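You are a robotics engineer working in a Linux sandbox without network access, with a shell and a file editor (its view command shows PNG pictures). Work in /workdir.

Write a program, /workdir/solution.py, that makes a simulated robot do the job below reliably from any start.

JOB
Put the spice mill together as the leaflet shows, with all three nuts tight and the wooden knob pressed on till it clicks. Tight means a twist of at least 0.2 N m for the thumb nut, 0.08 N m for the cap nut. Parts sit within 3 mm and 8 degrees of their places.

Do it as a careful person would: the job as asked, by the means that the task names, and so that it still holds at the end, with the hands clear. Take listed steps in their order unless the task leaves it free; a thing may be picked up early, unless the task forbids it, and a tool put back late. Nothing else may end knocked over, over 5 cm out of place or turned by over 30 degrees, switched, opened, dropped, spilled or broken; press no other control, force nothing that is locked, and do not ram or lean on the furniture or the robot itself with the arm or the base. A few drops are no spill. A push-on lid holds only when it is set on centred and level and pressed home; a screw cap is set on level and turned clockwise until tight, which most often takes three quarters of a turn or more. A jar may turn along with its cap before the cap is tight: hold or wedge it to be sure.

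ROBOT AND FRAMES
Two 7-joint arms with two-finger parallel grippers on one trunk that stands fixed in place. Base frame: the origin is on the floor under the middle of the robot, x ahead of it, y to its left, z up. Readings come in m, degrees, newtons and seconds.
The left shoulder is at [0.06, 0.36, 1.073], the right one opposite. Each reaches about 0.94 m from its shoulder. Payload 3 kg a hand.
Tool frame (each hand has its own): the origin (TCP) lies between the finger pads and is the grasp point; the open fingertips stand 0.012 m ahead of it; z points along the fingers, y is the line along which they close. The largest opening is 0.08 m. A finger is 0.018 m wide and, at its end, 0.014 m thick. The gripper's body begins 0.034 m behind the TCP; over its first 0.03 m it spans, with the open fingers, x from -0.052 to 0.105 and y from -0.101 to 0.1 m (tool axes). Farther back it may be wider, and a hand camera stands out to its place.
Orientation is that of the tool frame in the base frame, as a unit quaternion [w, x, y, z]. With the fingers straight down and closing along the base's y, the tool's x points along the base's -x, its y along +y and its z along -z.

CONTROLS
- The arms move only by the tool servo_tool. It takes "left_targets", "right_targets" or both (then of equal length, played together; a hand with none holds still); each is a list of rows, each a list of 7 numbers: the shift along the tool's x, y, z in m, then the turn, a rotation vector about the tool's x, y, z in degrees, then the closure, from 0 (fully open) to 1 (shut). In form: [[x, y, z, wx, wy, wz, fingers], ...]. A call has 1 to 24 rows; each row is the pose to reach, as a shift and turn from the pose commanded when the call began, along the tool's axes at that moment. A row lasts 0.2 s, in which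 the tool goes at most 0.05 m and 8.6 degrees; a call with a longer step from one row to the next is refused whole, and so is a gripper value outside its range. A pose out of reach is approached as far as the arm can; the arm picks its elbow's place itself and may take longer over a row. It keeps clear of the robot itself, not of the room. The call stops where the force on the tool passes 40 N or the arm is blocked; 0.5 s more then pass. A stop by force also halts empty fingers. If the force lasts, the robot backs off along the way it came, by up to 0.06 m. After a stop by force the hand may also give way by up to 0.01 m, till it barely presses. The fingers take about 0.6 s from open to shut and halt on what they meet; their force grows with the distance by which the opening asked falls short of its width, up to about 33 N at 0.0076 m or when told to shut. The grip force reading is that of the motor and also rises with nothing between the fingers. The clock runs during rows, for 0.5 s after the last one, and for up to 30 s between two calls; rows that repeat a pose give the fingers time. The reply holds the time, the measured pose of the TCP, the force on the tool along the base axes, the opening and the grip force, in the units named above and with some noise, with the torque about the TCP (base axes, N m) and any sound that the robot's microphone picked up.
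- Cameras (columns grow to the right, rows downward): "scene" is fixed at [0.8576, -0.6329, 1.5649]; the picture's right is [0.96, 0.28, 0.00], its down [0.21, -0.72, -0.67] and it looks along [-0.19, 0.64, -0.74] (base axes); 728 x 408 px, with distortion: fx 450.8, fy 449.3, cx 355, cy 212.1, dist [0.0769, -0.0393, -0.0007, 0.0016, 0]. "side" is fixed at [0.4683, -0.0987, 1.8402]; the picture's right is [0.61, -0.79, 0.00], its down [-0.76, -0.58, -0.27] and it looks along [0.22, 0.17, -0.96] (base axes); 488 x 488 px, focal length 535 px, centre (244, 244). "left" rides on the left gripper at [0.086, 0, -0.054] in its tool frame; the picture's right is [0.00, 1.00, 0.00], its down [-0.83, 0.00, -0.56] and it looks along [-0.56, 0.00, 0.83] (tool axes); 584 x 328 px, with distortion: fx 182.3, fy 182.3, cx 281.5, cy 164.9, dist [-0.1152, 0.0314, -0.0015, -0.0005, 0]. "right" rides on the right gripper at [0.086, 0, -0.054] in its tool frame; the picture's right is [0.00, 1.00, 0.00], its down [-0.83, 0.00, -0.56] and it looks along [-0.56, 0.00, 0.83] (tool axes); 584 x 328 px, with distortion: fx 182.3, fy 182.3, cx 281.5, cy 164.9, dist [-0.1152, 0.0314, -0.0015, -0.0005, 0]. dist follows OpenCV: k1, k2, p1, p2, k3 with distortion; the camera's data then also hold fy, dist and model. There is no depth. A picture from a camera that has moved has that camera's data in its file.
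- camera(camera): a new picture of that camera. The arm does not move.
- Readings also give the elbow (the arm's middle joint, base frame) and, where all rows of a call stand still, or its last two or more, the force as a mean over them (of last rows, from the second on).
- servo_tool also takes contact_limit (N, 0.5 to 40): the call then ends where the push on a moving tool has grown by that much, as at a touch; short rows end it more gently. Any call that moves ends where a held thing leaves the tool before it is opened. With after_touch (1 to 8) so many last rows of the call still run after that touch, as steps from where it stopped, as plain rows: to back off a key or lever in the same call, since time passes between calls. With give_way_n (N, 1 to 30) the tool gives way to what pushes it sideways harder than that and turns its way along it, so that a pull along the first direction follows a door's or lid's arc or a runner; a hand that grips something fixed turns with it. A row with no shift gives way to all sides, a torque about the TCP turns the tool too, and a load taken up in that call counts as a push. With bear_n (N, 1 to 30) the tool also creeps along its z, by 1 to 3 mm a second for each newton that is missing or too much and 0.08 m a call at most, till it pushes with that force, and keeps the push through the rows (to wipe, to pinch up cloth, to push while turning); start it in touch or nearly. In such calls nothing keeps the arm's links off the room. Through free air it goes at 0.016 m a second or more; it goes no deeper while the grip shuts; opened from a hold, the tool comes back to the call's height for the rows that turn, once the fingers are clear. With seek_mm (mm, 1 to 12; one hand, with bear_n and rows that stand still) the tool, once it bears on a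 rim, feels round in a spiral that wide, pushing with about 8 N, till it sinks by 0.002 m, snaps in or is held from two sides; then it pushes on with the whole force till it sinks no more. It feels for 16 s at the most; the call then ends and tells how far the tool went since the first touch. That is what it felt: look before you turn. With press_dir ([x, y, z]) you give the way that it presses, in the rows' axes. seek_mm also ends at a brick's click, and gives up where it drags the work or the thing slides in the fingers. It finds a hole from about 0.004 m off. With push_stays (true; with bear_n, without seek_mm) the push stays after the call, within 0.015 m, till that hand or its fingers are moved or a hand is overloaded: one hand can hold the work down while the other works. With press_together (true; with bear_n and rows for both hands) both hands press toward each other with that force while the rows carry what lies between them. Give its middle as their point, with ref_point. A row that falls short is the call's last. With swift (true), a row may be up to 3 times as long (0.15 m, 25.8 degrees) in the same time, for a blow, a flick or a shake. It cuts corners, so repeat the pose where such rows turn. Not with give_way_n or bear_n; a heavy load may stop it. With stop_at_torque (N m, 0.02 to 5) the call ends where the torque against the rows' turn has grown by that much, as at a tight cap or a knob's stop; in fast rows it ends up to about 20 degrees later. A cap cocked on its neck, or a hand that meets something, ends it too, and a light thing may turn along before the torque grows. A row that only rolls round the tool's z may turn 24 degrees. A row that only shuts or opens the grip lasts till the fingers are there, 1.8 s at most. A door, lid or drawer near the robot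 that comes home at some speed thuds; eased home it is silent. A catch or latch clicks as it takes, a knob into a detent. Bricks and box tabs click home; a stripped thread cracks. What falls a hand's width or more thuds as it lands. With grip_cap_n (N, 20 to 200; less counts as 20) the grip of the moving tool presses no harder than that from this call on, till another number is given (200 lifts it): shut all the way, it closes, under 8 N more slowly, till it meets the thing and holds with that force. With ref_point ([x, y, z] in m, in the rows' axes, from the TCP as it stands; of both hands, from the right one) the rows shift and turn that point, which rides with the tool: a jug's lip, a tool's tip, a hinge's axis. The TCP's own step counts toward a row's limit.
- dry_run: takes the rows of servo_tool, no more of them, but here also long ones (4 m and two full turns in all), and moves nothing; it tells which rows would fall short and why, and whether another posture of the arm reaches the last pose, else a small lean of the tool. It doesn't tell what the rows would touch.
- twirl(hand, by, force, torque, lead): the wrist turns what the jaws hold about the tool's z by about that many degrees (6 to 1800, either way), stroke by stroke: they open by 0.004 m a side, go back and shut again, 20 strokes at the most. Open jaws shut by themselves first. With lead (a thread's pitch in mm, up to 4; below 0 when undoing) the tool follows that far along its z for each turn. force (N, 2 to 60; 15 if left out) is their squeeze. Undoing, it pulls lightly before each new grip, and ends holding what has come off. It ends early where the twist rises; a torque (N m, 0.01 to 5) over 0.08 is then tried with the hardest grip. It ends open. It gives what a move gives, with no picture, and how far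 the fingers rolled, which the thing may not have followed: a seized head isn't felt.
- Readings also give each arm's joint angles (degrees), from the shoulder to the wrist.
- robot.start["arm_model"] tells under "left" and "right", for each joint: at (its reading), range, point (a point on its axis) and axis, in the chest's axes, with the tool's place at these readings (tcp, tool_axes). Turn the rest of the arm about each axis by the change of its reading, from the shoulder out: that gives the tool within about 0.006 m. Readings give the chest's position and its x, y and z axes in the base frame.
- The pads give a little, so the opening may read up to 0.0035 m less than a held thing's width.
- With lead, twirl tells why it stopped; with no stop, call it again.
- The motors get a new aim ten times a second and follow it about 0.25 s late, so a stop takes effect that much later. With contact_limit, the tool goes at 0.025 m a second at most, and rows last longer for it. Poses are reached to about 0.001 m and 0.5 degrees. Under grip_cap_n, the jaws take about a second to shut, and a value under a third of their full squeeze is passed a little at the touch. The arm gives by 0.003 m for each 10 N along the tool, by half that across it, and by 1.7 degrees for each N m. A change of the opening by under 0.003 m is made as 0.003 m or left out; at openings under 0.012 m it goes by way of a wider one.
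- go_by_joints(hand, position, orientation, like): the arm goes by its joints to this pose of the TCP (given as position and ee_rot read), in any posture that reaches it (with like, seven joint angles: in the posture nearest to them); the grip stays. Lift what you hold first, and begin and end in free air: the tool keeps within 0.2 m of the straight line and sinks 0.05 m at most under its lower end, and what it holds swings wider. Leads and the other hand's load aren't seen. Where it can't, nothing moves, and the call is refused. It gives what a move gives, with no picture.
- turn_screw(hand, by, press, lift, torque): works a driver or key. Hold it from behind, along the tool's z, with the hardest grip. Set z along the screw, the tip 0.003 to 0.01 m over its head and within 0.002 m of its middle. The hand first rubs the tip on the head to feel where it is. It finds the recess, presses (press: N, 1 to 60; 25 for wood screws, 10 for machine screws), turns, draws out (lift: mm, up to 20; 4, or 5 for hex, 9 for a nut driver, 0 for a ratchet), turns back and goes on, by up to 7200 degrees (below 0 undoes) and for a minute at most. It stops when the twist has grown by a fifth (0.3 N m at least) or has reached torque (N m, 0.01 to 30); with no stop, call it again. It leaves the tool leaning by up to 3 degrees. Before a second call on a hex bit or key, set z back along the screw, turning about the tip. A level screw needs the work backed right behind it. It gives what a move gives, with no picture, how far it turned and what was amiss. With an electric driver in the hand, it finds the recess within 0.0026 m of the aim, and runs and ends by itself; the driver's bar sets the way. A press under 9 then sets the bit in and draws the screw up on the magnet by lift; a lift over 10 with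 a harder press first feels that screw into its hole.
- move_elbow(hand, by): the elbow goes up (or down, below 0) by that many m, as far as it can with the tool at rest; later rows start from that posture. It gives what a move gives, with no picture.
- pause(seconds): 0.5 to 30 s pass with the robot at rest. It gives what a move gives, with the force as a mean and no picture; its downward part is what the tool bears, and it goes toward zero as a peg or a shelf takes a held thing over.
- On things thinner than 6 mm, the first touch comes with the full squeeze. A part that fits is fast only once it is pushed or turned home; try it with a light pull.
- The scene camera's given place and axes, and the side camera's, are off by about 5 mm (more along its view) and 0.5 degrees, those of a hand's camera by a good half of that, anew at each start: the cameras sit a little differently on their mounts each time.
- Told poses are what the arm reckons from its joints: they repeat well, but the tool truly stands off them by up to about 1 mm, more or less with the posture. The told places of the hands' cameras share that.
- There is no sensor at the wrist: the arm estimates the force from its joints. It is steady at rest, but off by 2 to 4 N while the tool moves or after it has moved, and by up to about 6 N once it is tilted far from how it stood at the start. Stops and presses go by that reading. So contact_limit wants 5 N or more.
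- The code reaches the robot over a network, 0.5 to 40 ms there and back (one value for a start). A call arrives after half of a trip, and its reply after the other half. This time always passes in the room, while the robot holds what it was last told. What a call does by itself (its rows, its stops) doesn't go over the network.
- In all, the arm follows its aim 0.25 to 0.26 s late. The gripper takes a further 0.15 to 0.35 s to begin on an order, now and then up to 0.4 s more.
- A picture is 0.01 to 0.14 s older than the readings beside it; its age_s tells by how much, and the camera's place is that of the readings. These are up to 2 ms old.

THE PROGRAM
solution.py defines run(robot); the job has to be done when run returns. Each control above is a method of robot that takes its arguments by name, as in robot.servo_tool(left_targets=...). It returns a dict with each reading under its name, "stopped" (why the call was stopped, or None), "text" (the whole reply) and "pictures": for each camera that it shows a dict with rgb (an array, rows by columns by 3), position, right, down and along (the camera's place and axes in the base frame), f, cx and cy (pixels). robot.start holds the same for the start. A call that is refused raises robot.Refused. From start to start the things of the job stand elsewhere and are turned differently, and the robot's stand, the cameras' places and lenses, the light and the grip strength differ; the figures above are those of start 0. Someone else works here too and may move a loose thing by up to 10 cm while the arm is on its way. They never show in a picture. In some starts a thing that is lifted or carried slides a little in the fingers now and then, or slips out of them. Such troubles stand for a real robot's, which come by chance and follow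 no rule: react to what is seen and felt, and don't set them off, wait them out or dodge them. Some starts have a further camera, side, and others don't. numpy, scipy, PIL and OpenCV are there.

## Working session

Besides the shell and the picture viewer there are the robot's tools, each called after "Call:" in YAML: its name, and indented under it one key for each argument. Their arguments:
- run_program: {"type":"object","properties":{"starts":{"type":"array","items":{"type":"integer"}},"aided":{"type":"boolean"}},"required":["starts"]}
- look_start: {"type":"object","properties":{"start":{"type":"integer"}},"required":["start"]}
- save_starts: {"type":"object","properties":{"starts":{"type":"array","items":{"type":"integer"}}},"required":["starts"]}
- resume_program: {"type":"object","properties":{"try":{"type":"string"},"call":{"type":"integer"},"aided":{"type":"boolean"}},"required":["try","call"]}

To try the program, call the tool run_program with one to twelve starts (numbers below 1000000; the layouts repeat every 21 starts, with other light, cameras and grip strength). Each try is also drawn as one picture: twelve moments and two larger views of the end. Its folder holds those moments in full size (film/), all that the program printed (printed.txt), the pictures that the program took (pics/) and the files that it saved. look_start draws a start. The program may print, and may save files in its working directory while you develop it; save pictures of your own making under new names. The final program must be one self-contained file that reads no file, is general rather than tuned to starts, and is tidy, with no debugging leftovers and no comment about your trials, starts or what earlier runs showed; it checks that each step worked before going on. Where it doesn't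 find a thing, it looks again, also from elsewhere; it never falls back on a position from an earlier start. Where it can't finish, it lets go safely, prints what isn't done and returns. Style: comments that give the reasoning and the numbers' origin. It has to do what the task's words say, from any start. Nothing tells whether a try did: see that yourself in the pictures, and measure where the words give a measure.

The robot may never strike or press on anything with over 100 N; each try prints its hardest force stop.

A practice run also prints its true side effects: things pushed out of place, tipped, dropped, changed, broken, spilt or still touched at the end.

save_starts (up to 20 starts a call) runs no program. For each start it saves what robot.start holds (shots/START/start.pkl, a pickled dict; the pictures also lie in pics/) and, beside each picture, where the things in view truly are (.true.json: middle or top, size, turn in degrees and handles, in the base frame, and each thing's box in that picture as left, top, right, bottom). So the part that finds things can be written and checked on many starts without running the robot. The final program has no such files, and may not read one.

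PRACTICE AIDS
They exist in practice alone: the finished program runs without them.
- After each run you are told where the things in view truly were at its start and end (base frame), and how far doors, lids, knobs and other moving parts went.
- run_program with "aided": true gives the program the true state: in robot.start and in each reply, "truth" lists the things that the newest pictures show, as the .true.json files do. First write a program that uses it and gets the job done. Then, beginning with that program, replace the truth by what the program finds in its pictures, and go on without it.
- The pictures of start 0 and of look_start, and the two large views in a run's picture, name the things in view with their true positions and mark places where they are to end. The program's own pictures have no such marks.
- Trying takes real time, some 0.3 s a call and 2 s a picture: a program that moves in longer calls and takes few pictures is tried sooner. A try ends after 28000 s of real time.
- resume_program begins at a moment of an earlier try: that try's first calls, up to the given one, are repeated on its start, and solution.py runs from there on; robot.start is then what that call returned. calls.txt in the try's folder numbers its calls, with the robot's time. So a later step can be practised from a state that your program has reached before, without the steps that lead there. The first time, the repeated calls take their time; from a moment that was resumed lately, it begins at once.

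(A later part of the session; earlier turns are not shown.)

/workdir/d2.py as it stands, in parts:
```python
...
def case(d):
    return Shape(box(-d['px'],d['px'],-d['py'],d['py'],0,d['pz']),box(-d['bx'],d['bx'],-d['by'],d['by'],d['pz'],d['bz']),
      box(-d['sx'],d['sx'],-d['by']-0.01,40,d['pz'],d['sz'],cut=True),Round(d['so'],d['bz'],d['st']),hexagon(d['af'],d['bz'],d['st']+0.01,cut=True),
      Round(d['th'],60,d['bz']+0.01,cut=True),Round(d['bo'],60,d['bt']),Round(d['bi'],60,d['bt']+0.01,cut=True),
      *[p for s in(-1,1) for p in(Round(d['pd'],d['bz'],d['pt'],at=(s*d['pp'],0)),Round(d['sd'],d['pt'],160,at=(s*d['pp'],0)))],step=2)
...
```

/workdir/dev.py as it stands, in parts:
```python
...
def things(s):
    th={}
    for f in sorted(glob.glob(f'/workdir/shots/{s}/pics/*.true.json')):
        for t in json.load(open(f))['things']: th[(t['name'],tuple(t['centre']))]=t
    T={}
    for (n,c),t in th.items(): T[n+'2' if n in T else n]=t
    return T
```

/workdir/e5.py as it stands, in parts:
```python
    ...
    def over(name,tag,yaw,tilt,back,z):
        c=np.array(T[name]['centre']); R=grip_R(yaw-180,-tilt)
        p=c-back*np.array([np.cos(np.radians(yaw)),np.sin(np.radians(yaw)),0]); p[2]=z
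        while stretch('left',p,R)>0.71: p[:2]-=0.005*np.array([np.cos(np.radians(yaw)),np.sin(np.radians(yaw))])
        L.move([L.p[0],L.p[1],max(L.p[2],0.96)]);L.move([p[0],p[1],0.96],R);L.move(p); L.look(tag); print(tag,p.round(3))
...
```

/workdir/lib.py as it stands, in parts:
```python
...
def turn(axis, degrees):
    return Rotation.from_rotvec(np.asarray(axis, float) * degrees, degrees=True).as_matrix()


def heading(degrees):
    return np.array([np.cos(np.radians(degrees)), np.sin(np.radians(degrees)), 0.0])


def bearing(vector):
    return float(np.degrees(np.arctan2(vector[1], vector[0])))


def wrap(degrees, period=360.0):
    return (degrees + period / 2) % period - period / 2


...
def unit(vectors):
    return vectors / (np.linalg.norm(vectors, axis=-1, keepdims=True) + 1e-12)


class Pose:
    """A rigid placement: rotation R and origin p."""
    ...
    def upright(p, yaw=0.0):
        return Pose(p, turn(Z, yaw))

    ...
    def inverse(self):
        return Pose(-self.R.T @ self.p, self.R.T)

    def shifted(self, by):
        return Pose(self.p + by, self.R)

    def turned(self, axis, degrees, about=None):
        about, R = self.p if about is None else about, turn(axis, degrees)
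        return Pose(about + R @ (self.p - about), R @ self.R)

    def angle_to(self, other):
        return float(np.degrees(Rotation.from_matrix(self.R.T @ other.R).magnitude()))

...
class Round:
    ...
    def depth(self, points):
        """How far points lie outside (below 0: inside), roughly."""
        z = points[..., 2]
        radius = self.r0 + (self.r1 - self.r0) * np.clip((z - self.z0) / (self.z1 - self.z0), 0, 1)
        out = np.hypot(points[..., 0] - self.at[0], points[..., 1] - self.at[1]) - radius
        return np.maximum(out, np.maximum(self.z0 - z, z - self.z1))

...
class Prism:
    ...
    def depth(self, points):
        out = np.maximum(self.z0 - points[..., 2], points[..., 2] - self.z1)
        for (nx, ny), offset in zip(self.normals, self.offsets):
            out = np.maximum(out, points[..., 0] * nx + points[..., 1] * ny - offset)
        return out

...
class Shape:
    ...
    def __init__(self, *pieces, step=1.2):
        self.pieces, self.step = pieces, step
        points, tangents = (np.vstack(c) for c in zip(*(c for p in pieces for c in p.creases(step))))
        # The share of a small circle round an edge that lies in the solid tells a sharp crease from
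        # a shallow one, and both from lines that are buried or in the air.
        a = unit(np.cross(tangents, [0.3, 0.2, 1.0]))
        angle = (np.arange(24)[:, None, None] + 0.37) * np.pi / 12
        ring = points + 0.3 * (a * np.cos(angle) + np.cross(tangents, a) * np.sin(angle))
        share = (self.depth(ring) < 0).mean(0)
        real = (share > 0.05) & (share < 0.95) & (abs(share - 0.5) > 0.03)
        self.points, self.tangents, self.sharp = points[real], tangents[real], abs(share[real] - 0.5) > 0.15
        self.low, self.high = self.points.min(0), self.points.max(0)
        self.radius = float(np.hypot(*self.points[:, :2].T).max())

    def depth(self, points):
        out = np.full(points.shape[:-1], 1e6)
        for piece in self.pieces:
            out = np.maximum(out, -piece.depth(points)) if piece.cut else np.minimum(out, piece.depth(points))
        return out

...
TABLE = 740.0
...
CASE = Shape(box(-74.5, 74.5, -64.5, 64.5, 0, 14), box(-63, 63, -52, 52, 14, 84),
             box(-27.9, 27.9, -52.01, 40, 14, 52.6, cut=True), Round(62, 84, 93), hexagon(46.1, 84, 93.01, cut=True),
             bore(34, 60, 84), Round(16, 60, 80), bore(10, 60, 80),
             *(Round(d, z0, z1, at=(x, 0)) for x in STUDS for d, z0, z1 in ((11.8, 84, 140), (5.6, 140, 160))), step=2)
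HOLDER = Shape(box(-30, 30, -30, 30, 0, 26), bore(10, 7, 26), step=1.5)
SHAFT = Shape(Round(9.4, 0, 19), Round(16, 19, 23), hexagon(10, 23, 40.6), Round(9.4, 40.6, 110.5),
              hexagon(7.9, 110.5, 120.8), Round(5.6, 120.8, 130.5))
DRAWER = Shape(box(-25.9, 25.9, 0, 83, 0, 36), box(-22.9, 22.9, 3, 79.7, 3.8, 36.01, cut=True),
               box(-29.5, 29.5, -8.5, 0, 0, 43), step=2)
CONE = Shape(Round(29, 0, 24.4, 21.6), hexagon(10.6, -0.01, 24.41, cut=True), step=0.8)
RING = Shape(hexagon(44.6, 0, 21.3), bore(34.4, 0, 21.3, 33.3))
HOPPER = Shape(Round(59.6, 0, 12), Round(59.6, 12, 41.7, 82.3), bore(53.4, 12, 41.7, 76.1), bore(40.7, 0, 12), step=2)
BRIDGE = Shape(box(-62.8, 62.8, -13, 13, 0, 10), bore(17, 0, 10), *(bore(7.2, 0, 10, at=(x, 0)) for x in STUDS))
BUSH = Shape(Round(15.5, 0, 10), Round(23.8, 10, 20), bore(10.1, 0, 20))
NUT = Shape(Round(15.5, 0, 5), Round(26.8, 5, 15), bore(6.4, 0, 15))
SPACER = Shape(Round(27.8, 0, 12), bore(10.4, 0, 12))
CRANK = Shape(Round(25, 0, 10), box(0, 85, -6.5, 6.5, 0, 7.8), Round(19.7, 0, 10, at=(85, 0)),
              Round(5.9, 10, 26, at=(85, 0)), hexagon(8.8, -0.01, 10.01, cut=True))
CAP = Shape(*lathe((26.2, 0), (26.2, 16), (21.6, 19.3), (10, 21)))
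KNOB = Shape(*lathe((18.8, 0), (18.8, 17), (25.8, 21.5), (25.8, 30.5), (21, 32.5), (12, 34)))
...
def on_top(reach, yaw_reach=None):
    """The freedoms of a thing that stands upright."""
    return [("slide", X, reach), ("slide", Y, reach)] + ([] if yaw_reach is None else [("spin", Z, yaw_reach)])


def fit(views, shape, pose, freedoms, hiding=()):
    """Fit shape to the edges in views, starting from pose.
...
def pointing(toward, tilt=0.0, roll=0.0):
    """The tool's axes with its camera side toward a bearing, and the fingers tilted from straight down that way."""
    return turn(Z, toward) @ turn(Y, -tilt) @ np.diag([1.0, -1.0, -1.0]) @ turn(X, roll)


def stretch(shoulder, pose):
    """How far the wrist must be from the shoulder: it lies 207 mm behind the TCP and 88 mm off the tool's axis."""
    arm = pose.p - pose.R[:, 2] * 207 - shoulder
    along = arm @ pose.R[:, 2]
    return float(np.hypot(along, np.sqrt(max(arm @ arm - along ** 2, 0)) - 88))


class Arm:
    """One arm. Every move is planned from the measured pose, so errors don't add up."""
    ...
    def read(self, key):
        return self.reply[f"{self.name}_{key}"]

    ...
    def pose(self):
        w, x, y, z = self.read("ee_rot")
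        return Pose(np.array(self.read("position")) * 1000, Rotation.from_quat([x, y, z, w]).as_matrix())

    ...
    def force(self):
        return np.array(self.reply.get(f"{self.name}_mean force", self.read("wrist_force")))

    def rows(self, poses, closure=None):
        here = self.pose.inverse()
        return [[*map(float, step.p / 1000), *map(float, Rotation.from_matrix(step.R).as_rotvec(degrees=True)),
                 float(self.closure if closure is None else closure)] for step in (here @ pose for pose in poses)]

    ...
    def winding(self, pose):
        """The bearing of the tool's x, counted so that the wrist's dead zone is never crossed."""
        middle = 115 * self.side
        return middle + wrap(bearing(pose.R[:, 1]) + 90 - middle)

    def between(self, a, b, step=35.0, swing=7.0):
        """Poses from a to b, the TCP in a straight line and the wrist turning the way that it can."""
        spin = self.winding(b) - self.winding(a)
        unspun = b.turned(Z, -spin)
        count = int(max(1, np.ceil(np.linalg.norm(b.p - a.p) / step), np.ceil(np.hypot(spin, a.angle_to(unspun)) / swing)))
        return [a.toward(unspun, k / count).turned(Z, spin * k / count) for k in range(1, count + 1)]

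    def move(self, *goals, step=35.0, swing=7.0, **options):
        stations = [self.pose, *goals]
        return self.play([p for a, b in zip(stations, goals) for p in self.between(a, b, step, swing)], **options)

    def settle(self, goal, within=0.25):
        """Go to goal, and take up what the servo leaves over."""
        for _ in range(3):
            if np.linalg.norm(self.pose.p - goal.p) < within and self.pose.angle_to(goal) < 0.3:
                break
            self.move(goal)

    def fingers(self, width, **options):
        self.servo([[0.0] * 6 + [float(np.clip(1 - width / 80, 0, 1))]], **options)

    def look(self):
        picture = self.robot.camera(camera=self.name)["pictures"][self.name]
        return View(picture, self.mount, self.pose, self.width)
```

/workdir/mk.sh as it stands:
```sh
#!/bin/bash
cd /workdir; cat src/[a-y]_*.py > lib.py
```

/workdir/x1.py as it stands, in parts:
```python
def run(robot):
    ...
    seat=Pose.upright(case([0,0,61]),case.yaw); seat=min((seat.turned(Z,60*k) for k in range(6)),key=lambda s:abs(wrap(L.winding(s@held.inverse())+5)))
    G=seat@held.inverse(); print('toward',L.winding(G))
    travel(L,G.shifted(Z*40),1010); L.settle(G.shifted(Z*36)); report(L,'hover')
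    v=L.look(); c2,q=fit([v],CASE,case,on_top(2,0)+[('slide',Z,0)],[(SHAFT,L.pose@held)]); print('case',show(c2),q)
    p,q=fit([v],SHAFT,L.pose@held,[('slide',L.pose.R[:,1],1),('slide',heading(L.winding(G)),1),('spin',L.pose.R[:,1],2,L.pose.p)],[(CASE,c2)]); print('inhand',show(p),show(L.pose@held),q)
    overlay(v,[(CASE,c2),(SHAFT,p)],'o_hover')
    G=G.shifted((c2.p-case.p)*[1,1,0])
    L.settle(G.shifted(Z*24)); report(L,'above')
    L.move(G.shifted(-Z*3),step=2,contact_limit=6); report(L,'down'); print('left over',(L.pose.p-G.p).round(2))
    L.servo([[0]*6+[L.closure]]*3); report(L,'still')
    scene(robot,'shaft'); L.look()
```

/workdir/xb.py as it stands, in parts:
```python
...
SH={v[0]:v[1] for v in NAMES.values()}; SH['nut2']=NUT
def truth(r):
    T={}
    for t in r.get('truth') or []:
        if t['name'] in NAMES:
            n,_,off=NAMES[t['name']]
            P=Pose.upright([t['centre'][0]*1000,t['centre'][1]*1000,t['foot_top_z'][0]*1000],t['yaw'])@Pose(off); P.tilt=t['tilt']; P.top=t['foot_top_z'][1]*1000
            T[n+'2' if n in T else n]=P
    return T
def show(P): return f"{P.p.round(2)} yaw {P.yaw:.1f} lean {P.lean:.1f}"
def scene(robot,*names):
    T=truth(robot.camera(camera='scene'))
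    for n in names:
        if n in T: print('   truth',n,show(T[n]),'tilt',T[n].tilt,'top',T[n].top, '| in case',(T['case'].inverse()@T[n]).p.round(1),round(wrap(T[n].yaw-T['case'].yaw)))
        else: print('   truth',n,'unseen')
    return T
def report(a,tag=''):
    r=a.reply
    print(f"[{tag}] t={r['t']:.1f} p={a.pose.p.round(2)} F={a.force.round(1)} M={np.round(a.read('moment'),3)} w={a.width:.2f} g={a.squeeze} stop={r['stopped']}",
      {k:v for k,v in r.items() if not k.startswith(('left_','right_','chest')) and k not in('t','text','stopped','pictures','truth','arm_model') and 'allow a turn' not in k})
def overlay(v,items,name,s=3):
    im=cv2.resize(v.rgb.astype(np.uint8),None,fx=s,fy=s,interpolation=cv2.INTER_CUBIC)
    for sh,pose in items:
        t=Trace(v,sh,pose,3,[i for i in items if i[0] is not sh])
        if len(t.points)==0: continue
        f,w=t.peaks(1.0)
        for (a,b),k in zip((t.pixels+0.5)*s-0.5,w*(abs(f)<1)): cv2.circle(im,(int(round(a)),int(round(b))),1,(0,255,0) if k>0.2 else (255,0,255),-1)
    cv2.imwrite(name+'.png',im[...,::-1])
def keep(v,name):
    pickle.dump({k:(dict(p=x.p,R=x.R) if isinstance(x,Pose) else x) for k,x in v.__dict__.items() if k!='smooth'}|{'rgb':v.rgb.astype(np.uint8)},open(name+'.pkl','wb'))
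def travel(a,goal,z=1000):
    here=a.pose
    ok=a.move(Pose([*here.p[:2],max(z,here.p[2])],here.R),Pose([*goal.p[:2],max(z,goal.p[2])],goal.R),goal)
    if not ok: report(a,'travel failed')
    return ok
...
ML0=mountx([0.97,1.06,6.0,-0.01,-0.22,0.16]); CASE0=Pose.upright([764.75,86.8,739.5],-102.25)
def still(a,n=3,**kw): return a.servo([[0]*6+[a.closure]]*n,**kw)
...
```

Call:
resume_program:
  try: "runs/008_start0"
  call: 26

```text
start 0: the program ran to its end; ended at 84 s after 50 calls; force stops 0; side effects: mill shaft is still touched; picture: runs/010_start0/film.png
truly, at the start (base frame, m): mill case middle [0.765, 0.087, 0.82], turned -102.0 degrees; spice drawer middle [0.656, 0.23, 0.761], turned -90.0 degrees; mill shaft middle [0.779, 0.236, 0.813], turned -80.0 degrees; cone burr middle [0.688, 0.297, 0.752], turned -55.0 degrees; ring burr middle [0.688, 0.372, 0.75], turned -98.0 degrees; brass hopper middle [0.918, 0.339, 0.761], turned -116.0 degrees; iron bridge middle [0.839, -0.101, 0.745], turned -103.0 degrees; bronze bush middle [0.666, -0.091, 0.75], turned -62.0 degrees; spacer ring middle [0.76, -0.121, 0.746], turned -114.0 degrees; crank arm middle [0.63, -0.004, 0.753], turned -90.0 degrees; thumb nut middle [0.715, -0.176, 0.748], turned -83.0 degrees; thumb nut middle [0.772, -0.304, 0.748], turned -67.0 degrees; cap nut middle [0.745, -0.24, 0.751], turned -75.0 degrees; wooden knob middle [0.597, -0.163, 0.757], turned -93.0 degrees; shaft holder middle [0.779, 0.236, 0.753], turned -80.0 degrees
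truly, at the end (base frame, m): mill case middle [0.765, 0.087, 0.82], turned -102.0 degrees; spice drawer middle [0.656, 0.23, 0.761], turned -90.0 degrees; mill shaft middle [0.765, 0.089, 0.905], turned -102.0 degrees; cone burr middle [0.688, 0.297, 0.752], turned -55.0 degrees; ring burr middle [0.688, 0.372, 0.75], turned -98.0 degrees; brass hopper middle [0.918, 0.339, 0.761], turned -116.0 degrees; iron bridge middle [0.839, -0.101, 0.745], turned -103.0 degrees; bronze bush middle [0.666, -0.091, 0.75], turned -62.0 degrees; spacer ring middle [0.76, -0.121, 0.746], turned -114.0 degrees; crank arm middle [0.63, -0.004, 0.753], turned -90.0 degrees; thumb nut middle [0.715, -0.176, 0.748], turned -83.0 degrees; thumb nut middle [0.772, -0.304, 0.748], turned -67.0 degrees; cap nut middle [0.745, -0.24, 0.751], turned -75.0 degrees; wooden knob middle [0.597, -0.163, 0.757], turned -93.0 degrees; shaft holder middle [0.778, 0.236, 0.753], turned -80.0 degrees; mill leaflet middle [1.01, -0.021, 0.873], turned -84.0 degrees
99.1, -47.9, 12.4, -162.0]
[ 1.5  1.5 -0.2] [-14.0, 44.7, 35.9, 99.2, -48.0, 12.4, -162.0]
[ 1.6  1.6 -0.7] [-14.0, 44.7, 35.9, 99.1, -48.0, 12.4, -162.0]
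[ 1.6  1.5 -0.4] [-14.0, 44.7, 36.0, 99.1, -48.0, 12.5, -162.0]
[ 1.4  1.8 -0.5] [-14.1, 44.7, 36.0, 99.2, -48.0, 12.4, -162.0]
[ 1.5  2.  -0.1] [-14.2, 44.7, 36.1, 99.2, -48.0, 12.5, -162.0]
[1.3 2.2 0. ] [-14.2, 44.7, 36.1, 99.2, -48.1, 12.4, -162.0]
axis [0. 0. 1.]
[ 0.7  1.7 -0.4] [-14.2, 44.6, 36.0, 99.4, -48.2, 12.3, -161.9]
[0.9 2.2 0.6] [-14.3, 44.5, 36.2, 99.4, -48.1, 12.4, -161.9]
[1.2 2.4 0.8] [-14.3, 44.6, 36.2, 99.4, -48.1, 12.5, -162.0]
[1.4 2.6 0.2] [-14.4, 44.6, 36.2, 99.3, -48.2, 12.4, -162.0]
[1.3 2.5 0.5] [-14.4, 44.7, 36.2, 99.3, -48.2, 12.5, -162.0]
[0.5 2.5 0.5] [-14.4, 44.5, 36.2, 99.5, -48.2, 12.4, -161.9]
[1.1 2.8 1.5] [-14.6, 44.5, 36.4, 99.4, -48.2, 12.6, -162.0]
[0.9 3.5 1.6] [-13.5, 43.8, 35.1, 99.7, -45.9, 12.0, -163.4]
[1.3 2.7 1.8] [-13.4, 43.9, 35.1, 99.7, -45.9, 12.0, -163.4]
[1.5 2.5 1.8] [-13.4, 43.9, 35.1, 99.6, -46.0, 12.0, -163.3]
with side detours
[0.8 3.2 1.8] [-13.6, 43.8, 35.2, 99.8, -46.0, 12.0, -163.3]
[0.4 2.9 1.7] [-13.5, 43.8, 35.2, 99.8, -46.1, 12.0, -163.2]
[0.5 2.8 2. ] [-13.5, 43.8, 35.2, 99.8, -46.1, 12.0, -163.2]
[0.1 2.8 1.6] [-13.6, 43.8, 35.2, 99.9, -46.2, 11.9, -163.1]
[0.3 2.6 1.8] [-13.6, 43.8, 35.2, 99.8, -46.2, 12.0, -163.1]
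[-0.1  2.7  1.9] [-13.6, 43.7, 35.2, 99.9, -46.2, 11.9, -163.0]
[-0.3  2.9  2.2] [-13.7, 43.7, 35.3, 100.0, -46.2, 12.0, -163.0]
[-0.1  2.8  1.8] [-13.6, 43.8, 35.3, 99.9, -46.3, 12.0, -163.0]
[-0.5  2.6  1.8] [-13.6, 43.7, 35.3, 100.0, -46.4, 11.9, -162.9]
[-0.9  2.4  1.9] [-13.7, 43.6, 35.3, 100.1, -46.4, 11.9, -162.8]
same goal, varied detours
[-1.1  3.1  1.8] [ 1. -1.  5.] [-13.7, 43.7, 35.3, 100.1, -46.5, 11.9, -162.9]
[-1.1  2.5  2.3] [ 1. -4.  3.] [-13.8, 43.7, 35.4, 100.1, -46.5, 11.9, -162.9]
[-0.9  2.1  2.1] [10.  8. -6.] [-13.7, 43.7, 35.4, 100.0, -46.5, 12.0, -162.8]
[-0.6  2.   2.3] [-10.  -5.   0.] [-13.8, 43.8, 35.5, 99.9, -46.6, 12.0, -162.8]
[-1.   2.   1.9] [-19.  -2. -10.] [-13.8, 43.8, 35.5, 100.0, -46.8, 12.0, -162.7]
[-0.9  2.8  2.6] [-6. -4. -3.] [-14.0, 43.7, 35.6, 100.0, -46.8, 12.1, -162.7]
[-0.6  2.5  1.9] [ 3.  8. -1.] [-13.9, 43.9, 35.6, 99.9, -46.9, 12.1, -162.6]
[-0.4  2.5  1.8] [11. -5.  3.] [-13.9, 43.9, 35.6, 99.9, -46.9, 12.1, -162.6]
[-0.6  2.3  1.9] [ 7.  1. -6.] [-14.0, 43.9, 35.7, 99.9, -47.0, 12.1, -162.6]
[-0.7  2.7  2.3] [-7. -4.  2.] [-13.9, 43.7, 35.6, 99.9, -47.0, 12.6, -162.5]
```

```bash
cd /workdir; cat >> xb.py <<'E'
def gpose(part,h,toward,tilt,u=0,x=0): return Pose(part([x,0,h])-heading(toward)*u,pointing(toward,tilt))
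def peek(a,name,part,G,yawr=None,lift=30,hid=()):
    travel(a,G.shifted(Z*lift-heading(bearing(G.R[:,1])+90)*15),max(a.pose.p[2],990)); v=a.look()
    p,q=fit([v],SH[name],part,on_top(3,yawr),hid); print(name,'seen',show(p),round(q,2)); overlay(v,[(SH[name],p)],'o_'+name); keep(v,'v_'+name+'_table'); return p
def grab(a,part,G):
    a.move(G.shifted(Z*15)); a.move(G,step=3,contact_limit=8); report(a,'at')
    a.fingers(0); report(a,'shut'); held=a.pose.inverse()@part
    a.move(a.pose.shifted(Z*10),step=5); a.move(a.pose.shifted(Z*60)); return held
def inhand(a,name,held,hid=(),tag='held',yaw=False):
    v=a.look(); T=a.pose; side=T.R[:,1]; p0=T@held
    fr=[('slide',unit(np.cross(side,Z)),1.5),('slide',side,1),('spin',side,0,T.p)]+([('spin',Z,3)] if yaw else [])
    p,q=fit([v],SH[name],p0,fr,hid); print(name,tag,'moved',(p.p-p0.p).round(2),'lean',round(p0.lean,1),round(p.lean,1),'yaw',round(p.yaw-p0.yaw,1),'q',round(q,2)); overlay(v,[(SH[name],p),*hid],f'o_{name}_{tag}'); keep(v,f'v_{name}_{tag}')
    return v,T.inverse()@p
def lower(a,G,over=2.5,limit=6):
    for i in range(4):
        ok=a.move(G.shifted(-Z*over),step=2.5,contact_limit=limit); still(a); report(a,'down'); print('   left over',(a.pose.p-G.p).round(2))
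        if ok or a.force[2]>3 or a.pose.p[2]-G.p[2]<1: break
    return a.pose.p[2]-G.p[2]
E
cat > x4.py <<'E'
def run(robot):
    L,R=Arm(robot,'left'),Arm(robot,'right'); L.mount=ML0; case=CASE0
    T=scene(robot,'shaft'); shaft=Pose.upright(case([0,0,60.5]),T['shaft'].yaw)
    L.move(L.pose.shifted(Z*90)); L.fingers(50)
    cone=Pose.upright([688,297,739.5],-55); toward=case.yaw+90
    tw=0+wrap(toward+cone.yaw-shaft.yaw,60)
    cone=peek(L,'cone',cone,gpose(cone,27,tw,40,6),5)
    held=grab(L,cone,gpose(cone,27,tw,40,6))
    v,held=inhand(L,'cone',held,yaw=True)
    seat=min((Pose.upright(case([0,0,83.5]),shaft.yaw+60*k) for k in range(6)),key=lambda s:abs(wrap(L.winding(s@held.inverse())-toward)))
    G=seat@held.inverse(); print('toward',L.winding(G))
    travel(L,G.shifted(Z*115),1000); L.settle(G.shifted(Z*113),0.5)
    v,held=inhand(L,'cone',held,[(CASE,case),(SHAFT,shaft)],'hover',yaw=True)
    c2,q=fit([v],CASE,case,on_top(1,0)+[('slide',Z,0)],[(CONE,L.pose@held),(SHAFT,shaft)]); print('case',show(c2),q)
    G=(seat@held.inverse()).shifted(c2.p-case.p)
    L.settle(G.shifted(Z*111),0.5)
    lower(L,G); scene(robot,'cone','shaft'); L.look(); robot.camera(camera='side')
    L.fingers(40); T=scene(robot,'cone','shaft')
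    L.move(L.pose.shifted(-heading(toward)*40+Z*10)); L.look()
E
cat lib.py xb.py x4.py > solution.py
```

```text
(no output)
```

Call:
resume_program:
  try: "runs/009_start0"
  call: 45
  aided: true

```text
start 0: the program ran to its end; ended at 103 s after 34 calls; force stops 0; side effects: none; picture: runs/011_start0/film.png
truly, at the start (base frame, m): mill case middle [0.765, 0.087, 0.82], turned -102.0 degrees; spice drawer middle [0.656, 0.23, 0.761], turned -90.0 degrees; mill shaft middle [0.779, 0.236, 0.813], turned -80.0 degrees; cone burr middle [0.688, 0.297, 0.752], turned -55.0 degrees; ring burr middle [0.688, 0.372, 0.75], turned -98.0 degrees; brass hopper middle [0.918, 0.339, 0.761], turned -116.0 degrees; iron bridge middle [0.839, -0.101, 0.745], turned -103.0 degrees; bronze bush middle [0.666, -0.091, 0.75], turned -62.0 degrees; spacer ring middle [0.76, -0.121, 0.746], turned -114.0 degrees; crank arm middle [0.63, -0.004, 0.753], turned -90.0 degrees; thumb nut middle [0.715, -0.176, 0.748], turned -83.0 degrees; thumb nut middle [0.772, -0.304, 0.748], turned -67.0 degrees; cap nut middle [0.745, -0.24, 0.751], turned -75.0 degrees; wooden knob middle [0.597, -0.163, 0.757], turned -93.0 degrees; shaft holder middle [0.779, 0.236, 0.753], turned -80.0 degrees
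truly, at the end (base frame, m): mill case middle [0.765, 0.087, 0.82], turned -102.0 degrees; spice drawer middle [0.663, 0.231, 0.761], turned -91.0 degrees; mill shaft middle [0.765, 0.087, 0.866], turned -87.0 degrees; cone burr middle [0.688, 0.297, 0.752], turned -55.0 degrees; ring burr middle [0.688, 0.372, 0.75], turned -98.0 degrees; brass hopper middle [0.918, 0.339, 0.761], turned -116.0 degrees; iron bridge middle [0.839, -0.101, 0.745], turned -103.0 degrees; bronze bush middle [0.666, -0.091, 0.75], turned -62.0 degrees; spacer ring middle [0.76, -0.121, 0.746], turned -114.0 degrees; crank arm middle [0.63, -0.004, 0.753], turned -90.0 degrees; thumb nut middle [0.715, -0.176, 0.748], turned -83.0 degrees; thumb nut middle [0.772, -0.304, 0.748], turned -67.0 degrees; cap nut middle [0.745, -0.24, 0.751], turned -75.0 degrees; wooden knob middle [0.597, -0.163, 0.757], turned -93.0 degrees; shaft holder middle [0.778, 0.236, 0.753], turned -80.0 degrees; mill leaflet middle [1.01, -0.021, 0.873], turned -84.0 degrees
   truth shaft [765.  87. 800.] yaw -87.0 lean 0.0 tilt 0 top 931.0 | in case [ 0.  0. 60.] 15
cone seen [687.23 297.55 739.5 ] yaw -55.4 lean 0.0 0.83
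[at] t=77.1 p=[683.2 295.3 788.4] F=[0.4 0.  0.1] M=[ 0.02  0.31 -0.38] w=50.00 g=0.0 stop=stopped in row 3 (left hand): the force on the tool changed by as much as was asked; the commanded pose now lies on the row's line, as far along as the tool got {'stopped in row 3 (left hand)': "the force on the tool changed by as much as was asked; the commanded pose now lies on the row's line, as far along as the tool got"}
[shut] t=78.6 p=[682.7 294.9 788.9] F=[0.1 0.6 0.3] M=[-0.04  0.29 -0.47] w=0.00 g=24.1 stop=None {}
cone held moved [-0.21 -1.95  0.06] lean 0.1 0.1 yaw -3.0 q 0.66
toward -9.157841189404479
cone hover moved [0.09 1.64 0.06] lean 0.2 1.7 yaw 0.0 q 0.67
case [764.9   87.38 739.78] yaw -102.2 lean 0.0 0.9392213225364685
[down] t=93.6 p=[762.5  87.3 946.4] F=[ 1.7 -0.8 -0.1] M=[ 0.17  0.38 -0.29] w=0.00 g=24.5 stop=None {}
   left over [ 0.32  0.34 73.72]
[down] t=95.8 p=[762.9  87.1 946.3] F=[ 1.6 -0.2 -0.2] M=[ 0.07  0.35 -0.39] w=0.00 g=23.9 stop=None {}
   left over [ 0.72  0.14 73.62]
[down] t=98.1 p=[762.9  87.  946.3] F=[ 2.  -0.6  1. ] M=[ 0.1   0.42 -0.38] w=0.00 g=24.0 stop=None {}
   left over [7.200e-01 4.000e-02 7.362e+01]
[down] t=100.4 p=[762.   87.1 946.2] F=[-0.9 -0.8  0.5] M=[ 0.1   0.3  -0.25] w=0.00 g=23.9 stop=None {}
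   left over [-0.18  0.14 73.52]
   truth cone [688. 297. 740.] yaw -55.0 lean 0.0 tilt 0 top 764.0 | in case [-189.4 -119.     0. ] 47
   truth shaft [765.  87. 800.] yaw -87.0 lean 0.0 tilt 0 top 931.0 | in case [ 0.  0. 60.] 15
   truth cone [688. 297. 740.] yaw -55.0 lean 0.0 tilt 0 top 764.0 | in case [-189.4 -119.     0. ] 47
   truth shaft [765.  87. 800.] yaw -87.0 lean 0.0 tilt 0 top 931.0 | in case [ 0.  0. 60.] 15
```

```bash
cd /workdir; cat > x5.py <<'E'
def run(robot):
    L,R=Arm(robot,'left'),Arm(robot,'right'); L.mount=ML0; case=CASE0
    top=case([0,0,191])
    L.move(L.pose.shifted(Z*90)); L.fingers(80)
    Rv=pointing(case.yaw+180+0,0)   # camera side toward case -x (left)
    def probe(R,x,y,v0,v1):
        side=R[:,1]; fw=unit(np.cross(side,Z)); fw*=np.sign(fw@R[:,0])
        base=top-fw*x-side*y
        A=Pose(base-Z*v0,R)
        if stretch(L.shoulder,Pose(base-Z*v1,R))>712: print('skip',x,y); return
        L.move(Pose([*L.pose.p[:2],A.p[2]],L.pose.R),A)
        ok=L.move(Pose(base-Z*v1,R),step=3,contact_limit=6)
        loc=L.pose.inverse()(top); print(x,y,'free' if ok else 'TOUCH','tool',loc.round(1),'v',round(top[2]-L.pose.p[2],1),L.force.round(1))
        L.move(Pose([*L.pose.p[:2],A.p[2]],L.pose.R))
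    Rv=pointing(case.yaw+0+360*0+180,0)
    travel(L,Pose(top+Z*30,Rv))
    for x in(0,12,18,24,30,38,46,54,62,70,78,86,94,102,110,-18,-24,-30,-38,-46,-54): probe(Rv,x,0,25,70)
    for x in(24,38,60,86): probe(Rv,x,14,25,70)
    Rt=pointing(case.yaw+90,45)
    travel(L,Pose(top+Z*30,Rt))
    for u in(-8,-4,0,4,8,12,20,30): probe(Rt,u,0,25,92)
    L.move(L.pose.shifted(Z*50)); L.fingers(30)
    for t in(0,20,35,45):
        P=Pose([600,100,775],pointing(-20,t)); travel(L,P,860 if t else 1000); L.move(P.shifted(-Z*30),step=1,contact_limit=6); still(L); report(L,f'table {t}'); L.move(P)
E
cat lib.py xb.py x5.py > solution.py
```

```text
(no output)
```

Call:
resume_program:
  try: "runs/009_start0"
  call: 45

```text
start 0: the program ran to its end; ended at 278 s after 122 calls; force stops 2, the hardest at 44 N; side effects: none; picture: runs/012_start0/film.png
truly, at the start (base frame, m): mill case middle [0.765, 0.087, 0.82], turned -102.0 degrees; spice drawer middle [0.656, 0.23, 0.761], turned -90.0 degrees; mill shaft middle [0.779, 0.236, 0.813], turned -80.0 degrees; cone burr middle [0.688, 0.297, 0.752], turned -55.0 degrees; ring burr middle [0.688, 0.372, 0.75], turned -98.0 degrees; brass hopper middle [0.918, 0.339, 0.761], turned -116.0 degrees; iron bridge middle [0.839, -0.101, 0.745], turned -103.0 degrees; bronze bush middle [0.666, -0.091, 0.75], turned -62.0 degrees; spacer ring middle [0.76, -0.121, 0.746], turned -114.0 degrees; crank arm middle [0.63, -0.004, 0.753], turned -90.0 degrees; thumb nut middle [0.715, -0.176, 0.748], turned -83.0 degrees; thumb nut middle [0.772, -0.304, 0.748], turned -67.0 degrees; cap nut middle [0.745, -0.24, 0.751], turned -75.0 degrees; wooden knob middle [0.597, -0.163, 0.757], turned -93.0 degrees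; shaft holder middle [0.779, 0.236, 0.753], turned -80.0 degrees
truly, at the end (base frame, m): mill case middle [0.764, 0.087, 0.82], turned -102.0 degrees; spice drawer middle [0.656, 0.23, 0.761], turned -90.0 degrees; mill shaft middle [0.764, 0.087, 0.866], turned -82.0 degrees; cone burr middle [0.688, 0.297, 0.752], turned -55.0 degrees; ring burr middle [0.688, 0.372, 0.75], turned -98.0 degrees; brass hopper middle [0.918, 0.339, 0.761], turned -116.0 degrees; iron bridge middle [0.839, -0.101, 0.745], turned -103.0 degrees; bronze bush middle [0.666, -0.091, 0.75], turned -62.0 degrees; spacer ring middle [0.76, -0.121, 0.746], turned -114.0 degrees; crank arm middle [0.63, -0.004, 0.753], turned -90.0 degrees; thumb nut middle [0.715, -0.176, 0.748], turned -83.0 degrees; thumb nut middle [0.772, -0.304, 0.748], turned -67.0 degrees; cap nut middle [0.745, -0.24, 0.751], turned -75.0 degrees; wooden knob middle [0.597, -0.163, 0.757], turned -93.0 degrees; shaft holder middle [0.778, 0.236, 0.753], turned -80.0 degrees; mill leaflet middle [1.01, -0.021, 0.873], turned -84.0 degrees
ool [  0.1  -0.9 -33.6] v 33.6 [1.  1.1 1.2]
12 0 TOUCH tool [ 13.   -0.4 -33.6] v 33.6 [-0.5  1.2  0.5]
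18 0 free tool [ 18.6  -0.4 -69.7] v 69.7 [ 1.  -2.1  0.5]
24 0 free tool [ 24.5   0.8 -69.2] v 69.3 [0.9 0.7 0.3]
30 0 free tool [ 29.5   0.8 -69.7] v 69.7 [2.5 1.5 1.3]
38 0 TOUCH tool [ 38.   -0.7 -64.9] v 64.8 [-0.6  0.4  1.2]
46 0 TOUCH tool [ 46.7  -0.8 -64.8] v 64.7 [1.  1.  1.1]
54 0 TOUCH tool [ 54.8  -0.1 -64.6] v 64.7 [-0.5 -0.1  1.1]
62 0 TOUCH tool [ 63.   -0.7 -65. ] v 64.8 [0.9 0.3 1. ]
70 0 free tool [ 70.9  -0.6 -69.1] v 69.2 [0.9 0.3 0.5]
78 0 TOUCH tool [ 77.8  -0.  -60.2] v 60.6 [1.  0.  2.3]
86 0 TOUCH tool [ 85.5   0.3 -56.5] v 56.8 [0.8 0.7 1.1]
94 0 TOUCH tool [ 93.6   0.4 -48.6] v 48.9 [ 1.7 -0.1  1.9]
102 0 TOUCH tool [103.7  -0.4 -66.1] v 67.2 [-0.2 -0.2  0.2]
110 0 free tool [110.4   0.3 -69.1] v 69.4 [ 1.  -0.6  0.5]
-18 0 free tool [-18.6   0.4 -70.1] v 70.1 [2.3 1.2 1.1]
-24 0 TOUCH tool [-23.7   0.3 -44.4] v 44.4 [0.2 0.1 2.1]
-30 0 TOUCH tool [-30.1  -0.9 -44.4] v 44.6 [0.9 1.2 1.3]
-38 0 TOUCH tool [-37.1  -1.2 -44.5] v 44.4 [1.2 1.5 1.3]
-46 0 TOUCH tool [-46.8  -0.  -44.4] v 44.7 [1.6 0.3 1.3]
-54 0 TOUCH tool [-53.7  -0.5 -44.6] v 44.5 [ 0.6 -0.2  1. ]
24 14 free tool [ 25.   13.8 -69.8] v 69.6 [ 1.7 -0.6  1.4]
38 14 TOUCH tool [ 37.9  13.8 -64.8] v 64.7 [1.1 0.4 1.3]
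60 14 TOUCH tool [ 60.8  13.5 -64.6] v 64.8 [1.6 0.4 1.4]
86 14 free tool [ 85.8  14.2 -69.4] v 69.5 [0.3 0.  1. ]
-8 0 TOUCH tool [ 11.3   0.2 -23. ] v 24.2 [ 1.  -1.3  2.1]
-4 0 TOUCH tool [ 11.3   0.3 -22.6] v 23.9 [ 3.2 -2.6 -0.5]
0 0 TOUCH tool [ 11.7  -0.1 -19.1] v 21.7 [ 7.7 -5.   1.1]
4 0 TOUCH tool [ 11.8   0.3 -14.5] v 18.6 [ 9.  -2.6  0.3]
8 0 TOUCH tool [13.6  0.4 -8.3] v 15.6 [ 2.3 -2.1  2.7]
12 0 TOUCH tool [14.1 -0.1 -7.9] v 15.7 [ 1.3 -1.5  1. ]
20 0 TOUCH tool [18.6  0.4 -1.6] v 14.6 [ 0.5 -1.4 -1. ]
30 0 free tool [ 85.9   0.9 -43.3] v 91.2 [-0.2 -0.6  0.5]
[table 0] t=248.6 p=[600.   99.6 752.1] F=[0.8 0.8 0.8] M=[-0.07  0.12 -0.02] w=29.70 g=0.1 stop=None {'stops so far': '2, the hardest at 44 N'}
[table 20] t=258.4 p=[600.3  99.9 754.6] F=[1.  0.3 0.6] M=[-0.03  0.31 -0.28] w=29.70 g=0.1 stop=None {'stops so far': '2, the hardest at 44 N'}
[table 35] t=268.2 p=[599.8 100.  755.4] F=[ 0.3 -0.4  0.8] M=[ 0.01  0.2  -0.18] w=29.70 g=0.1 stop=None {'stops so far': '2, the hardest at 44 N'}
[table 45] t=277.6 p=[600.4 100.3 755. ] F=[ 2.4 -0.6  0.2] M=[ 0.04  0.32 -0.22] w=29.70 g=0.0 stop=None {'stops so far': '2, the hardest at 44 N'}
```

```bash
cd /workdir; python3 - <<'E'
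import re
s=open('src/a_geom.py').read()
s=s.replace('''        self.radius = float(np.hypot(*self.points[:, :2].T).max())
''','''        self.radius = float(np.hypot(*self.points[:, :2].T).max())
        # Points all over the surface, 4 mm apart, for the hand's clearance.
        grid = np.stack(np.meshgrid(*(np.arange(a - 1, b + 3, 4.0) for a, b in zip(self.low, self.high))), -1).reshape(-1, 3)
        grid = grid[abs(self.depth(grid)) <= 2]
        slope = unit(np.stack([self.depth(grid + 0.05 * e) - self.depth(grid - 0.05 * e) for e in (X, Y, Z)], 1))
        self.skin = np.vstack([grid - slope * self.depth(grid)[:, None], self.points[::2]])
''')
open('src/a_geom.py','w').write(s)
s=open('src/d_arm.py').read()
s=s.replace('''        middle = 115 * self.side
''','''        middle = bearing(pose.p - self.shoulder) + 100 * self.side
''')
s=s.replace('''    def settle(self, goal, within=0.25):
        """Go to goal, and take up what the servo leaves over."""
        for _ in range(3):
            if np.linalg.norm(self.pose.p - goal.p) < within and self.pose.angle_to(goal) < 0.3:
                break
            self.move(goal)
''','''    def settle(self, goal, within=0.6):
        """Go to goal, and take up what the servo leaves over."""
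        for _ in range(3):
            if np.linalg.norm(self.pose.p - goal.p) < within and self.pose.angle_to(goal) < 0.3:
                break
            self.move(goal)

    def can(self, *goals):
        """Whether the arm's joints allow the way through goals."""
        stations = [self.pose, *goals]
        poses = [p for a, b in zip(stations, goals) for p in self.between(a, b, 1000, 80)]
        try:
            reply = self.robot.dry_run(**{f"{self.name}_targets": self.rows(poses)})
        except self.robot.Refused as e:
            print("refused", e)
            return False
        return not any("fall short" in key and value for key, value in reply.items())
''')
open('src/d_arm.py','w').write(s)
E
cat > src/e_plan.py <<'E'


class Hold:
    """A way to hold a part: the tool's pose in the part's axes, and the width of the part there."""

    def __init__(self, tool, width, cost=0.0):
        self.tool, self.width, self.cost = tool, width, cost


def pinches(width, height, tilts, bearings=range(0, 360, 10), behind=0.0, at=0.0):
    """Holds with upright pads, the TCP at height and so far behind the point (at, 0). The first tilt is the best."""
    return [Hold(Pose(X * at + Z * height - heading(toward) * behind, pointing(toward, tilt)), width, abs(tilt - tilts[0]) / 15)
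            for tilt in tilts for toward in bearings]


def wall_pinches():
    """The hopper is wider than the jaws, so they take its wall, which leans by 21 degrees, at the rim."""
    return [Hold(Pose.upright((0, 0, 0), toward) @ Pose([-39.6, 0, 41.7], turn(Y, -21) @ pointing(side * 90, tilt)) @ Pose(Z * 1), 3.0, tilt / 30)
            for toward in range(0, 360, 10) for side in (-1, 1) for tilt in (0,)]


class Part:
    def __init__(self, name, shape, period=360, holds=()):
        self.name, self.shape, self.period, self.holds = name, shape, period, list(holds)
        self.pose, self.seated = None, False

    def alike(self, pose):
        """All poses in which the part looks as in pose; a round part's are taken every 10 degrees."""
        return [pose.turned(Z, angle) for angle in range(0, 360, self.period or 10)]


TILTS = (35, 45, 25, 15)


def make_parts():
    # A tilted fingertip's lowest corner lies 15 mm under the TCP; the heights keep it 1.5 mm or more over the table
    # and over what lies round the part's seat. Cone and ring go 80 mm down the shaft, which has to pass the palm.
    parts = [Part("case", CASE), Part("holder", HOLDER, 90),
             Part("drawer", DRAWER, 360, pinches(59, 30, (45, 35), [90], at=0)),
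             Part("shaft", SHAFT, 60, pinches(9.4, 100, TILTS)),
             Part("cone", CONE, 60, pinches(24.5, 26.5, (42,), range(0, 360, 5), 6)),
             Part("ring", RING, 60, pinches(44.6, 26, (42,), range(30, 360, 60), 6)),
             Part("hopper", HOPPER, 0, wall_pinches()),
             Part("bridge", BRIDGE, 180, [h for at, toward in ((-28, 0), (28, 180)) for h in pinches(26, 16.7, (25, 35, 45, 15, 0), [toward], at=at)]),
             Part("bush", BUSH, 0, pinches(23.8, 26.5, TILTS)),
             Part("nut", NUT, 0, pinches(26.8, 18, TILTS)), Part("nut2", NUT, 0, pinches(26.8, 18, TILTS)),
             Part("spacer", SPACER, 0, pinches(27.8, 17, TILTS)),
             Part("crank", CRANK, 360, pinches(13, 16.7, (25, 35, 15, 0), [180, 0], at=28)),
             Part("cap", CAP, 0, pinches(26.2, 18, TILTS)),
             Part("knob", KNOB, 0, pinches(25.8, 33, TILTS))]
    for hold in parts[2].holds:
        hold.tool = hold.tool.shifted(-Y * 4.5)
    return {part.name: part for part in parts}


def hand_boxes(opening):
    """The hand as boxes (lowest and highest corner) in the tool's axes; the fingertips come first."""
    half = opening / 2
    fingers = [((-9, half, -9), (9, half + 14, 12)), ((-10.5, half, -22), (10.5, half + 21, -9)), ((-11, half, -36), (11, half + 27, -22))]
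    boxes = [box for low, high in fingers for box in ((low, high), ((low[0], -high[1], low[2]), (high[0], -low[1], high[2])))]
    return np.array(boxes + [((-17, -101, -70), (17, 101, -34)), ((-32, -103, -110), (32, 103, -70)),  # palm
                             ((-53, -35, -95), (-17, 35, -44)),  # the housing opposite the camera
                             ((17, -16, -80), (80, 16, -65)), ((78, -14, -80), (106, 14, -46)),  # camera
                             ((-50, -50, -260), (50, 50, -110))], float)  # wrist


def room(tool, opening, cloud, way=Z, lifts=(0, 8, 20, 40, 70, 110)):
    """The least gap between the hand and the points of cloud or the table, as it comes to tool from along way."""
    boxes = hand_boxes(opening)
    corners = np.stack([np.where(corner, boxes[2:, 1], boxes[2:, 0]) for corner in itertools.product((0, 1), repeat=3)])
    gap = float(tool(corners)[..., 2].min() - TABLE)
    local = tool.inverse()(cloud)
    for lift in lifts:
        points = local - tool.R.T @ way * lift
        points = points[((points > boxes[:, 0].min(0) - 10) & (points < boxes[:, 1].max(0) + 10)).all(1)]
        if len(points):
            outside = np.maximum(np.maximum(boxes[:, None, 0] - points, points - boxes[:, None, 1]), 0)
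            gap = min(gap, float(np.sqrt((outside ** 2).sum(-1).min())))
    return gap
E
./mk.sh
cat > xc.py <<'E'

def cloud(parts,*but): return np.vstack([p.pose(p.shape.skin) for p in parts.values() if p.pose is not None and p not in but])
def strain(a,tool):
    """cost of a posture, inf when out of reach"""
    s=max(stretch(a.shoulder,tool),stretch(a.shoulder,Pose([*tool.p[:2],1000],tool.R)))
    off=abs(wrap(bearing(tool.R[:,1])+90-bearing(tool.p-a.shoulder)-10*a.side))
    return np.inf if s>710 else max(s-690,0)/10+off/40
def plans(parts,part,seat,arms,way=Z,slack=8):
    C=cloud(parts,part); out=[]; cache={}
    def cost(a,tool,opening,way,cap):
        key=(a.name,*np.round(tool.p),*np.round(tool.R[:,0]*30),*np.round(tool.R[:,2]*30),opening)
        if key not in cache:
            c=strain(a,tool)
            if c<np.inf:
                g=room(tool,opening,C,way); c=(np.inf if g<1 else c+max(cap-g,0)),g
            else: c=c,0
            cache[key]=c
        return cache[key]
    for a in arms:
        for h in part.holds:
            c,g=cost(a,part.pose@h.tool,min(80,h.width+2*slack),Z,8)
            if c==np.inf: continue
            for s in part.alike(seat):
                c2,g2=cost(a,s@h.tool,h.width+5,way,6)
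                if c2<np.inf: out.append((c+c2+h.cost,a,h,s,g,g2))
    out.sort(key=lambda o:o[0]); return out
def world(T):
    parts=make_parts()
    for n,p in T.items(): parts[n].pose=Pose.upright([*p.p[:2],p.p[2]-0.3],p.yaw)
    return parts
def seats(case):
    S=lambda x,y,z:case@Pose([x,y,z])
    return dict(drawer=S(0,-52,14),shaft=S(0,0,60.5),cone=S(0,0,83.5),ring=S(0,0,84),hopper=S(0,0,93),bridge=S(0,0,140),bush=S(0,0,140),nut=S(-50,0,150),nut2=S(50,0,150),spacer=S(0,0,160),crank=S(0,0,172),cap=S(0,0,182),knob=S(85,0,182))
def describe(o,part):
    c,a,h,s,g,g2=o; P=part.pose@h.tool; Q=s@h.tool
    return f"{part.name:7s} {a.name:5s} cost {c:.1f} tilt {180-P.lean:.0f} pick {a.winding(P):.0f} gap {g:.1f} st {stretch(a.shoulder,P):.0f} | place {a.winding(Q):.0f} gap {g2:.1f} st {stretch(a.shoulder,Q):.0f}"
E
cat > tplan.py <<'E'
exec(open('lib.py').read()+open('xb.py').read()+open('xc.py').read())
import dev,time,sys
class Rb: pass
for s in range(21):
    rb=Rb(); rb.start=pickle.load(open(f'shots/{s}/start.pkl','rb')); arms=[Arm(rb,'left'),Arm(rb,'right')]
    TT=dict(dev.things(s+21) if s<3 else {}); TT.update(dev.things(s))
    parts=world(truth({'truth':list(TT.values())})); S=seats(parts['case'].pose)
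    print('layout',s,[n for n,p in parts.items() if p.pose is None])
    for n in 'drawer shaft cone ring hopper bridge bush nut nut2 spacer crank cap knob'.split():
        p=parts[n]
        if p.pose is None: p.pose=S[n]; continue
        t=time.time(); seat=S[n].shifted(-S[n].R[:,1]*14) if n=='drawer' else S[n]
        o=plans(parts,p,seat,arms,-S[n].R[:,1] if n=='drawer' else Z)
        if not o or o[0][0]>5 or len(sys.argv)>1: print('  ',describe(o[0],p) if o else n+' NONE',len(o),round(time.time()-t,1))
        p.pose=S[n]
E
time python3 tplan.py
```

```text
layout 0 []
   ring NONE 0 0.0
   hopper NONE 0 0.3
layout 1 []
   ring NONE 0 0.0
   hopper NONE 0 0.3
   bridge  right cost 6.7 tilt 15 pick 91 gap 11.5 st 697 | place 87 gap 6.8 st 696 1 0.0
   crank NONE 0 0.1
layout 2 []
   ring NONE 0 0.0
   hopper NONE 0 0.3
   bush    right cost 5.5 tilt 35 pick 36 gap 9.9 st 653 | place 24 gap 1.1 st 662 198 0.8
   nut NONE 0 0.7
layout 3 ['holder']
   ring NONE 0 0.0
   hopper NONE 0 0.3
   bridge NONE 0 0.0
   bush    right cost 5.9 tilt 35 pick 57 gap 17.8 st 676 | place -15 gap 2.1 st 649 212 0.7
layout 4 []
   ring NONE 0 0.0
   hopper NONE 0 0.2
   bridge NONE 0 0.0
   crank NONE 0 0.2
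layout 5 []
   cone    left  cost 5.6 tilt 42 pick 42 gap 14.1 st 578 | place 18 gap 2.1 st 585 14 0.4
   ring NONE 0 0.0
   hopper NONE 0 0.3
   bridge NONE 0 0.0
layout 6 []
   ring NONE 0 0.0
   hopper NONE 0 0.3
   bridge  right cost 6.4 tilt 35 pick 77 gap 8.8 st 705 | place 90 gap 6.8 st 693 1 0.0
layout 7 ['holder']
   ring NONE 0 0.0
   hopper NONE 0 0.3
   bridge NONE 0 0.0
layout 8 []
   ring NONE 0 0.0
   hopper NONE 0 0.3
   bridge NONE 0 0.0
   nut     right cost 5.2 tilt 25 pick -39 gap 8.9 st 576 | place 42 gap 3.0 st 682 319 0.9
layout 9 []
   drawer  right cost 5.2 tilt 45 pick 9 gap 5.9 st 682 | place 12 gap 3.8 st 582 2 0.0
   ring NONE 0 0.1
   hopper NONE 0 0.3
   bridge  right cost 6.5 tilt 35 pick 91 gap 17.7 st 699 | place 102 gap 6.8 st 692 3 0.0
layout 10 []
   ring NONE 0 0.0
   hopper NONE 0 0.3
   bridge NONE 0 0.0
layout 11 []
   ring NONE 0 0.0
   hopper NONE 0 0.2
layout 12 []
   cone    left  cost 8.9 tilt 42 pick -37 gap 4.4 st 539 | place -1 gap 2.1 st 556 10 0.5
   ring NONE 0 0.0
   hopper NONE 0 0.3
   bridge  right cost 10.3 tilt 35 pick 84 gap 3.6 st 688 | place 99 gap 6.8 st 698 1 0.0
   bush    right cost 7.7 tilt 45 pick 45 gap 11.0 st 707 | place 19 gap 1.7 st 633 14 0.1
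layout 13 []
   cone NONE 0 0.2
   ring NONE 0 0.0
   hopper NONE 0 0.3
   bridge NONE 0 0.0
   nut     right cost 8.7 tilt 45 pick 44 gap 9.7 st 562 | place -7 gap 1.1 st 703 9 0.7
layout 14 []
   cone    left  cost 8.1 tilt 42 pick 258 gap 6.5 st 672 | place -14 gap 2.1 st 551 6 0.4
   ring NONE 0 0.0
   hopper NONE 0 0.3
   bridge NONE 0 0.0
   cap NONE 0 0.0
layout 15 ['holder']
   cone    left  cost 7.4 tilt 42 pick -55 gap 7.4 st 559 | place 40 gap 2.1 st 633 21 0.5
   ring NONE 0 0.0
   hopper NONE 0 0.2
   bridge NONE 0 0.0
layout 16 []
   cone    left  cost 5.7 tilt 42 pick 44 gap 9.4 st 552 | place 25 gap 2.1 st 625 14 0.5
   ring NONE 0 0.0
   hopper NONE 0 0.3
   bridge NONE 0 0.0
layout 17 []
   ring NONE 0 0.0
   hopper NONE 0 0.3
   bridge  right cost 6.0 tilt 35 pick 88 gap 7.9 st 708 | place 76 gap 6.8 st 675 1 0.0
   nut     right cost 7.1 tilt 45 pick -59 gap 8.8 st 652 | place -4 gap 3.2 st 704 12 0.5
layout 18 []
   cone    left  cost 5.2 tilt 42 pick 61 gap 17.8 st 616 | place -11 gap 2.1 st 591 14 0.4
   ring NONE 0 0.0
   hopper NONE 0 0.2
   bridge NONE 0 0.0
   nut     right cost 5.3 tilt 45 pick -19 gap 9.1 st 510 | place 4 gap 3.2 st 698 88 0.8
layout 19 []
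   cone    left  cost 6.3 tilt 42 pick -57 gap 8.3 st 598 | place 25 gap 2.1 st 620 7 0.4
   ring NONE 0 0.0
   hopper NONE 0 0.2
   bridge NONE 0 0.0
layout 20 []
   cone    left  cost 9.8 tilt 42 pick -36 gap 3.4 st 629 | place -0 gap 2.1 st 576 3 0.3
   ring NONE 0 0.0
   hopper NONE 0 0.2
   bridge NONE 0 0.0
real	2m52.025s
user	2m47.626s
sys	0m1.254s
```

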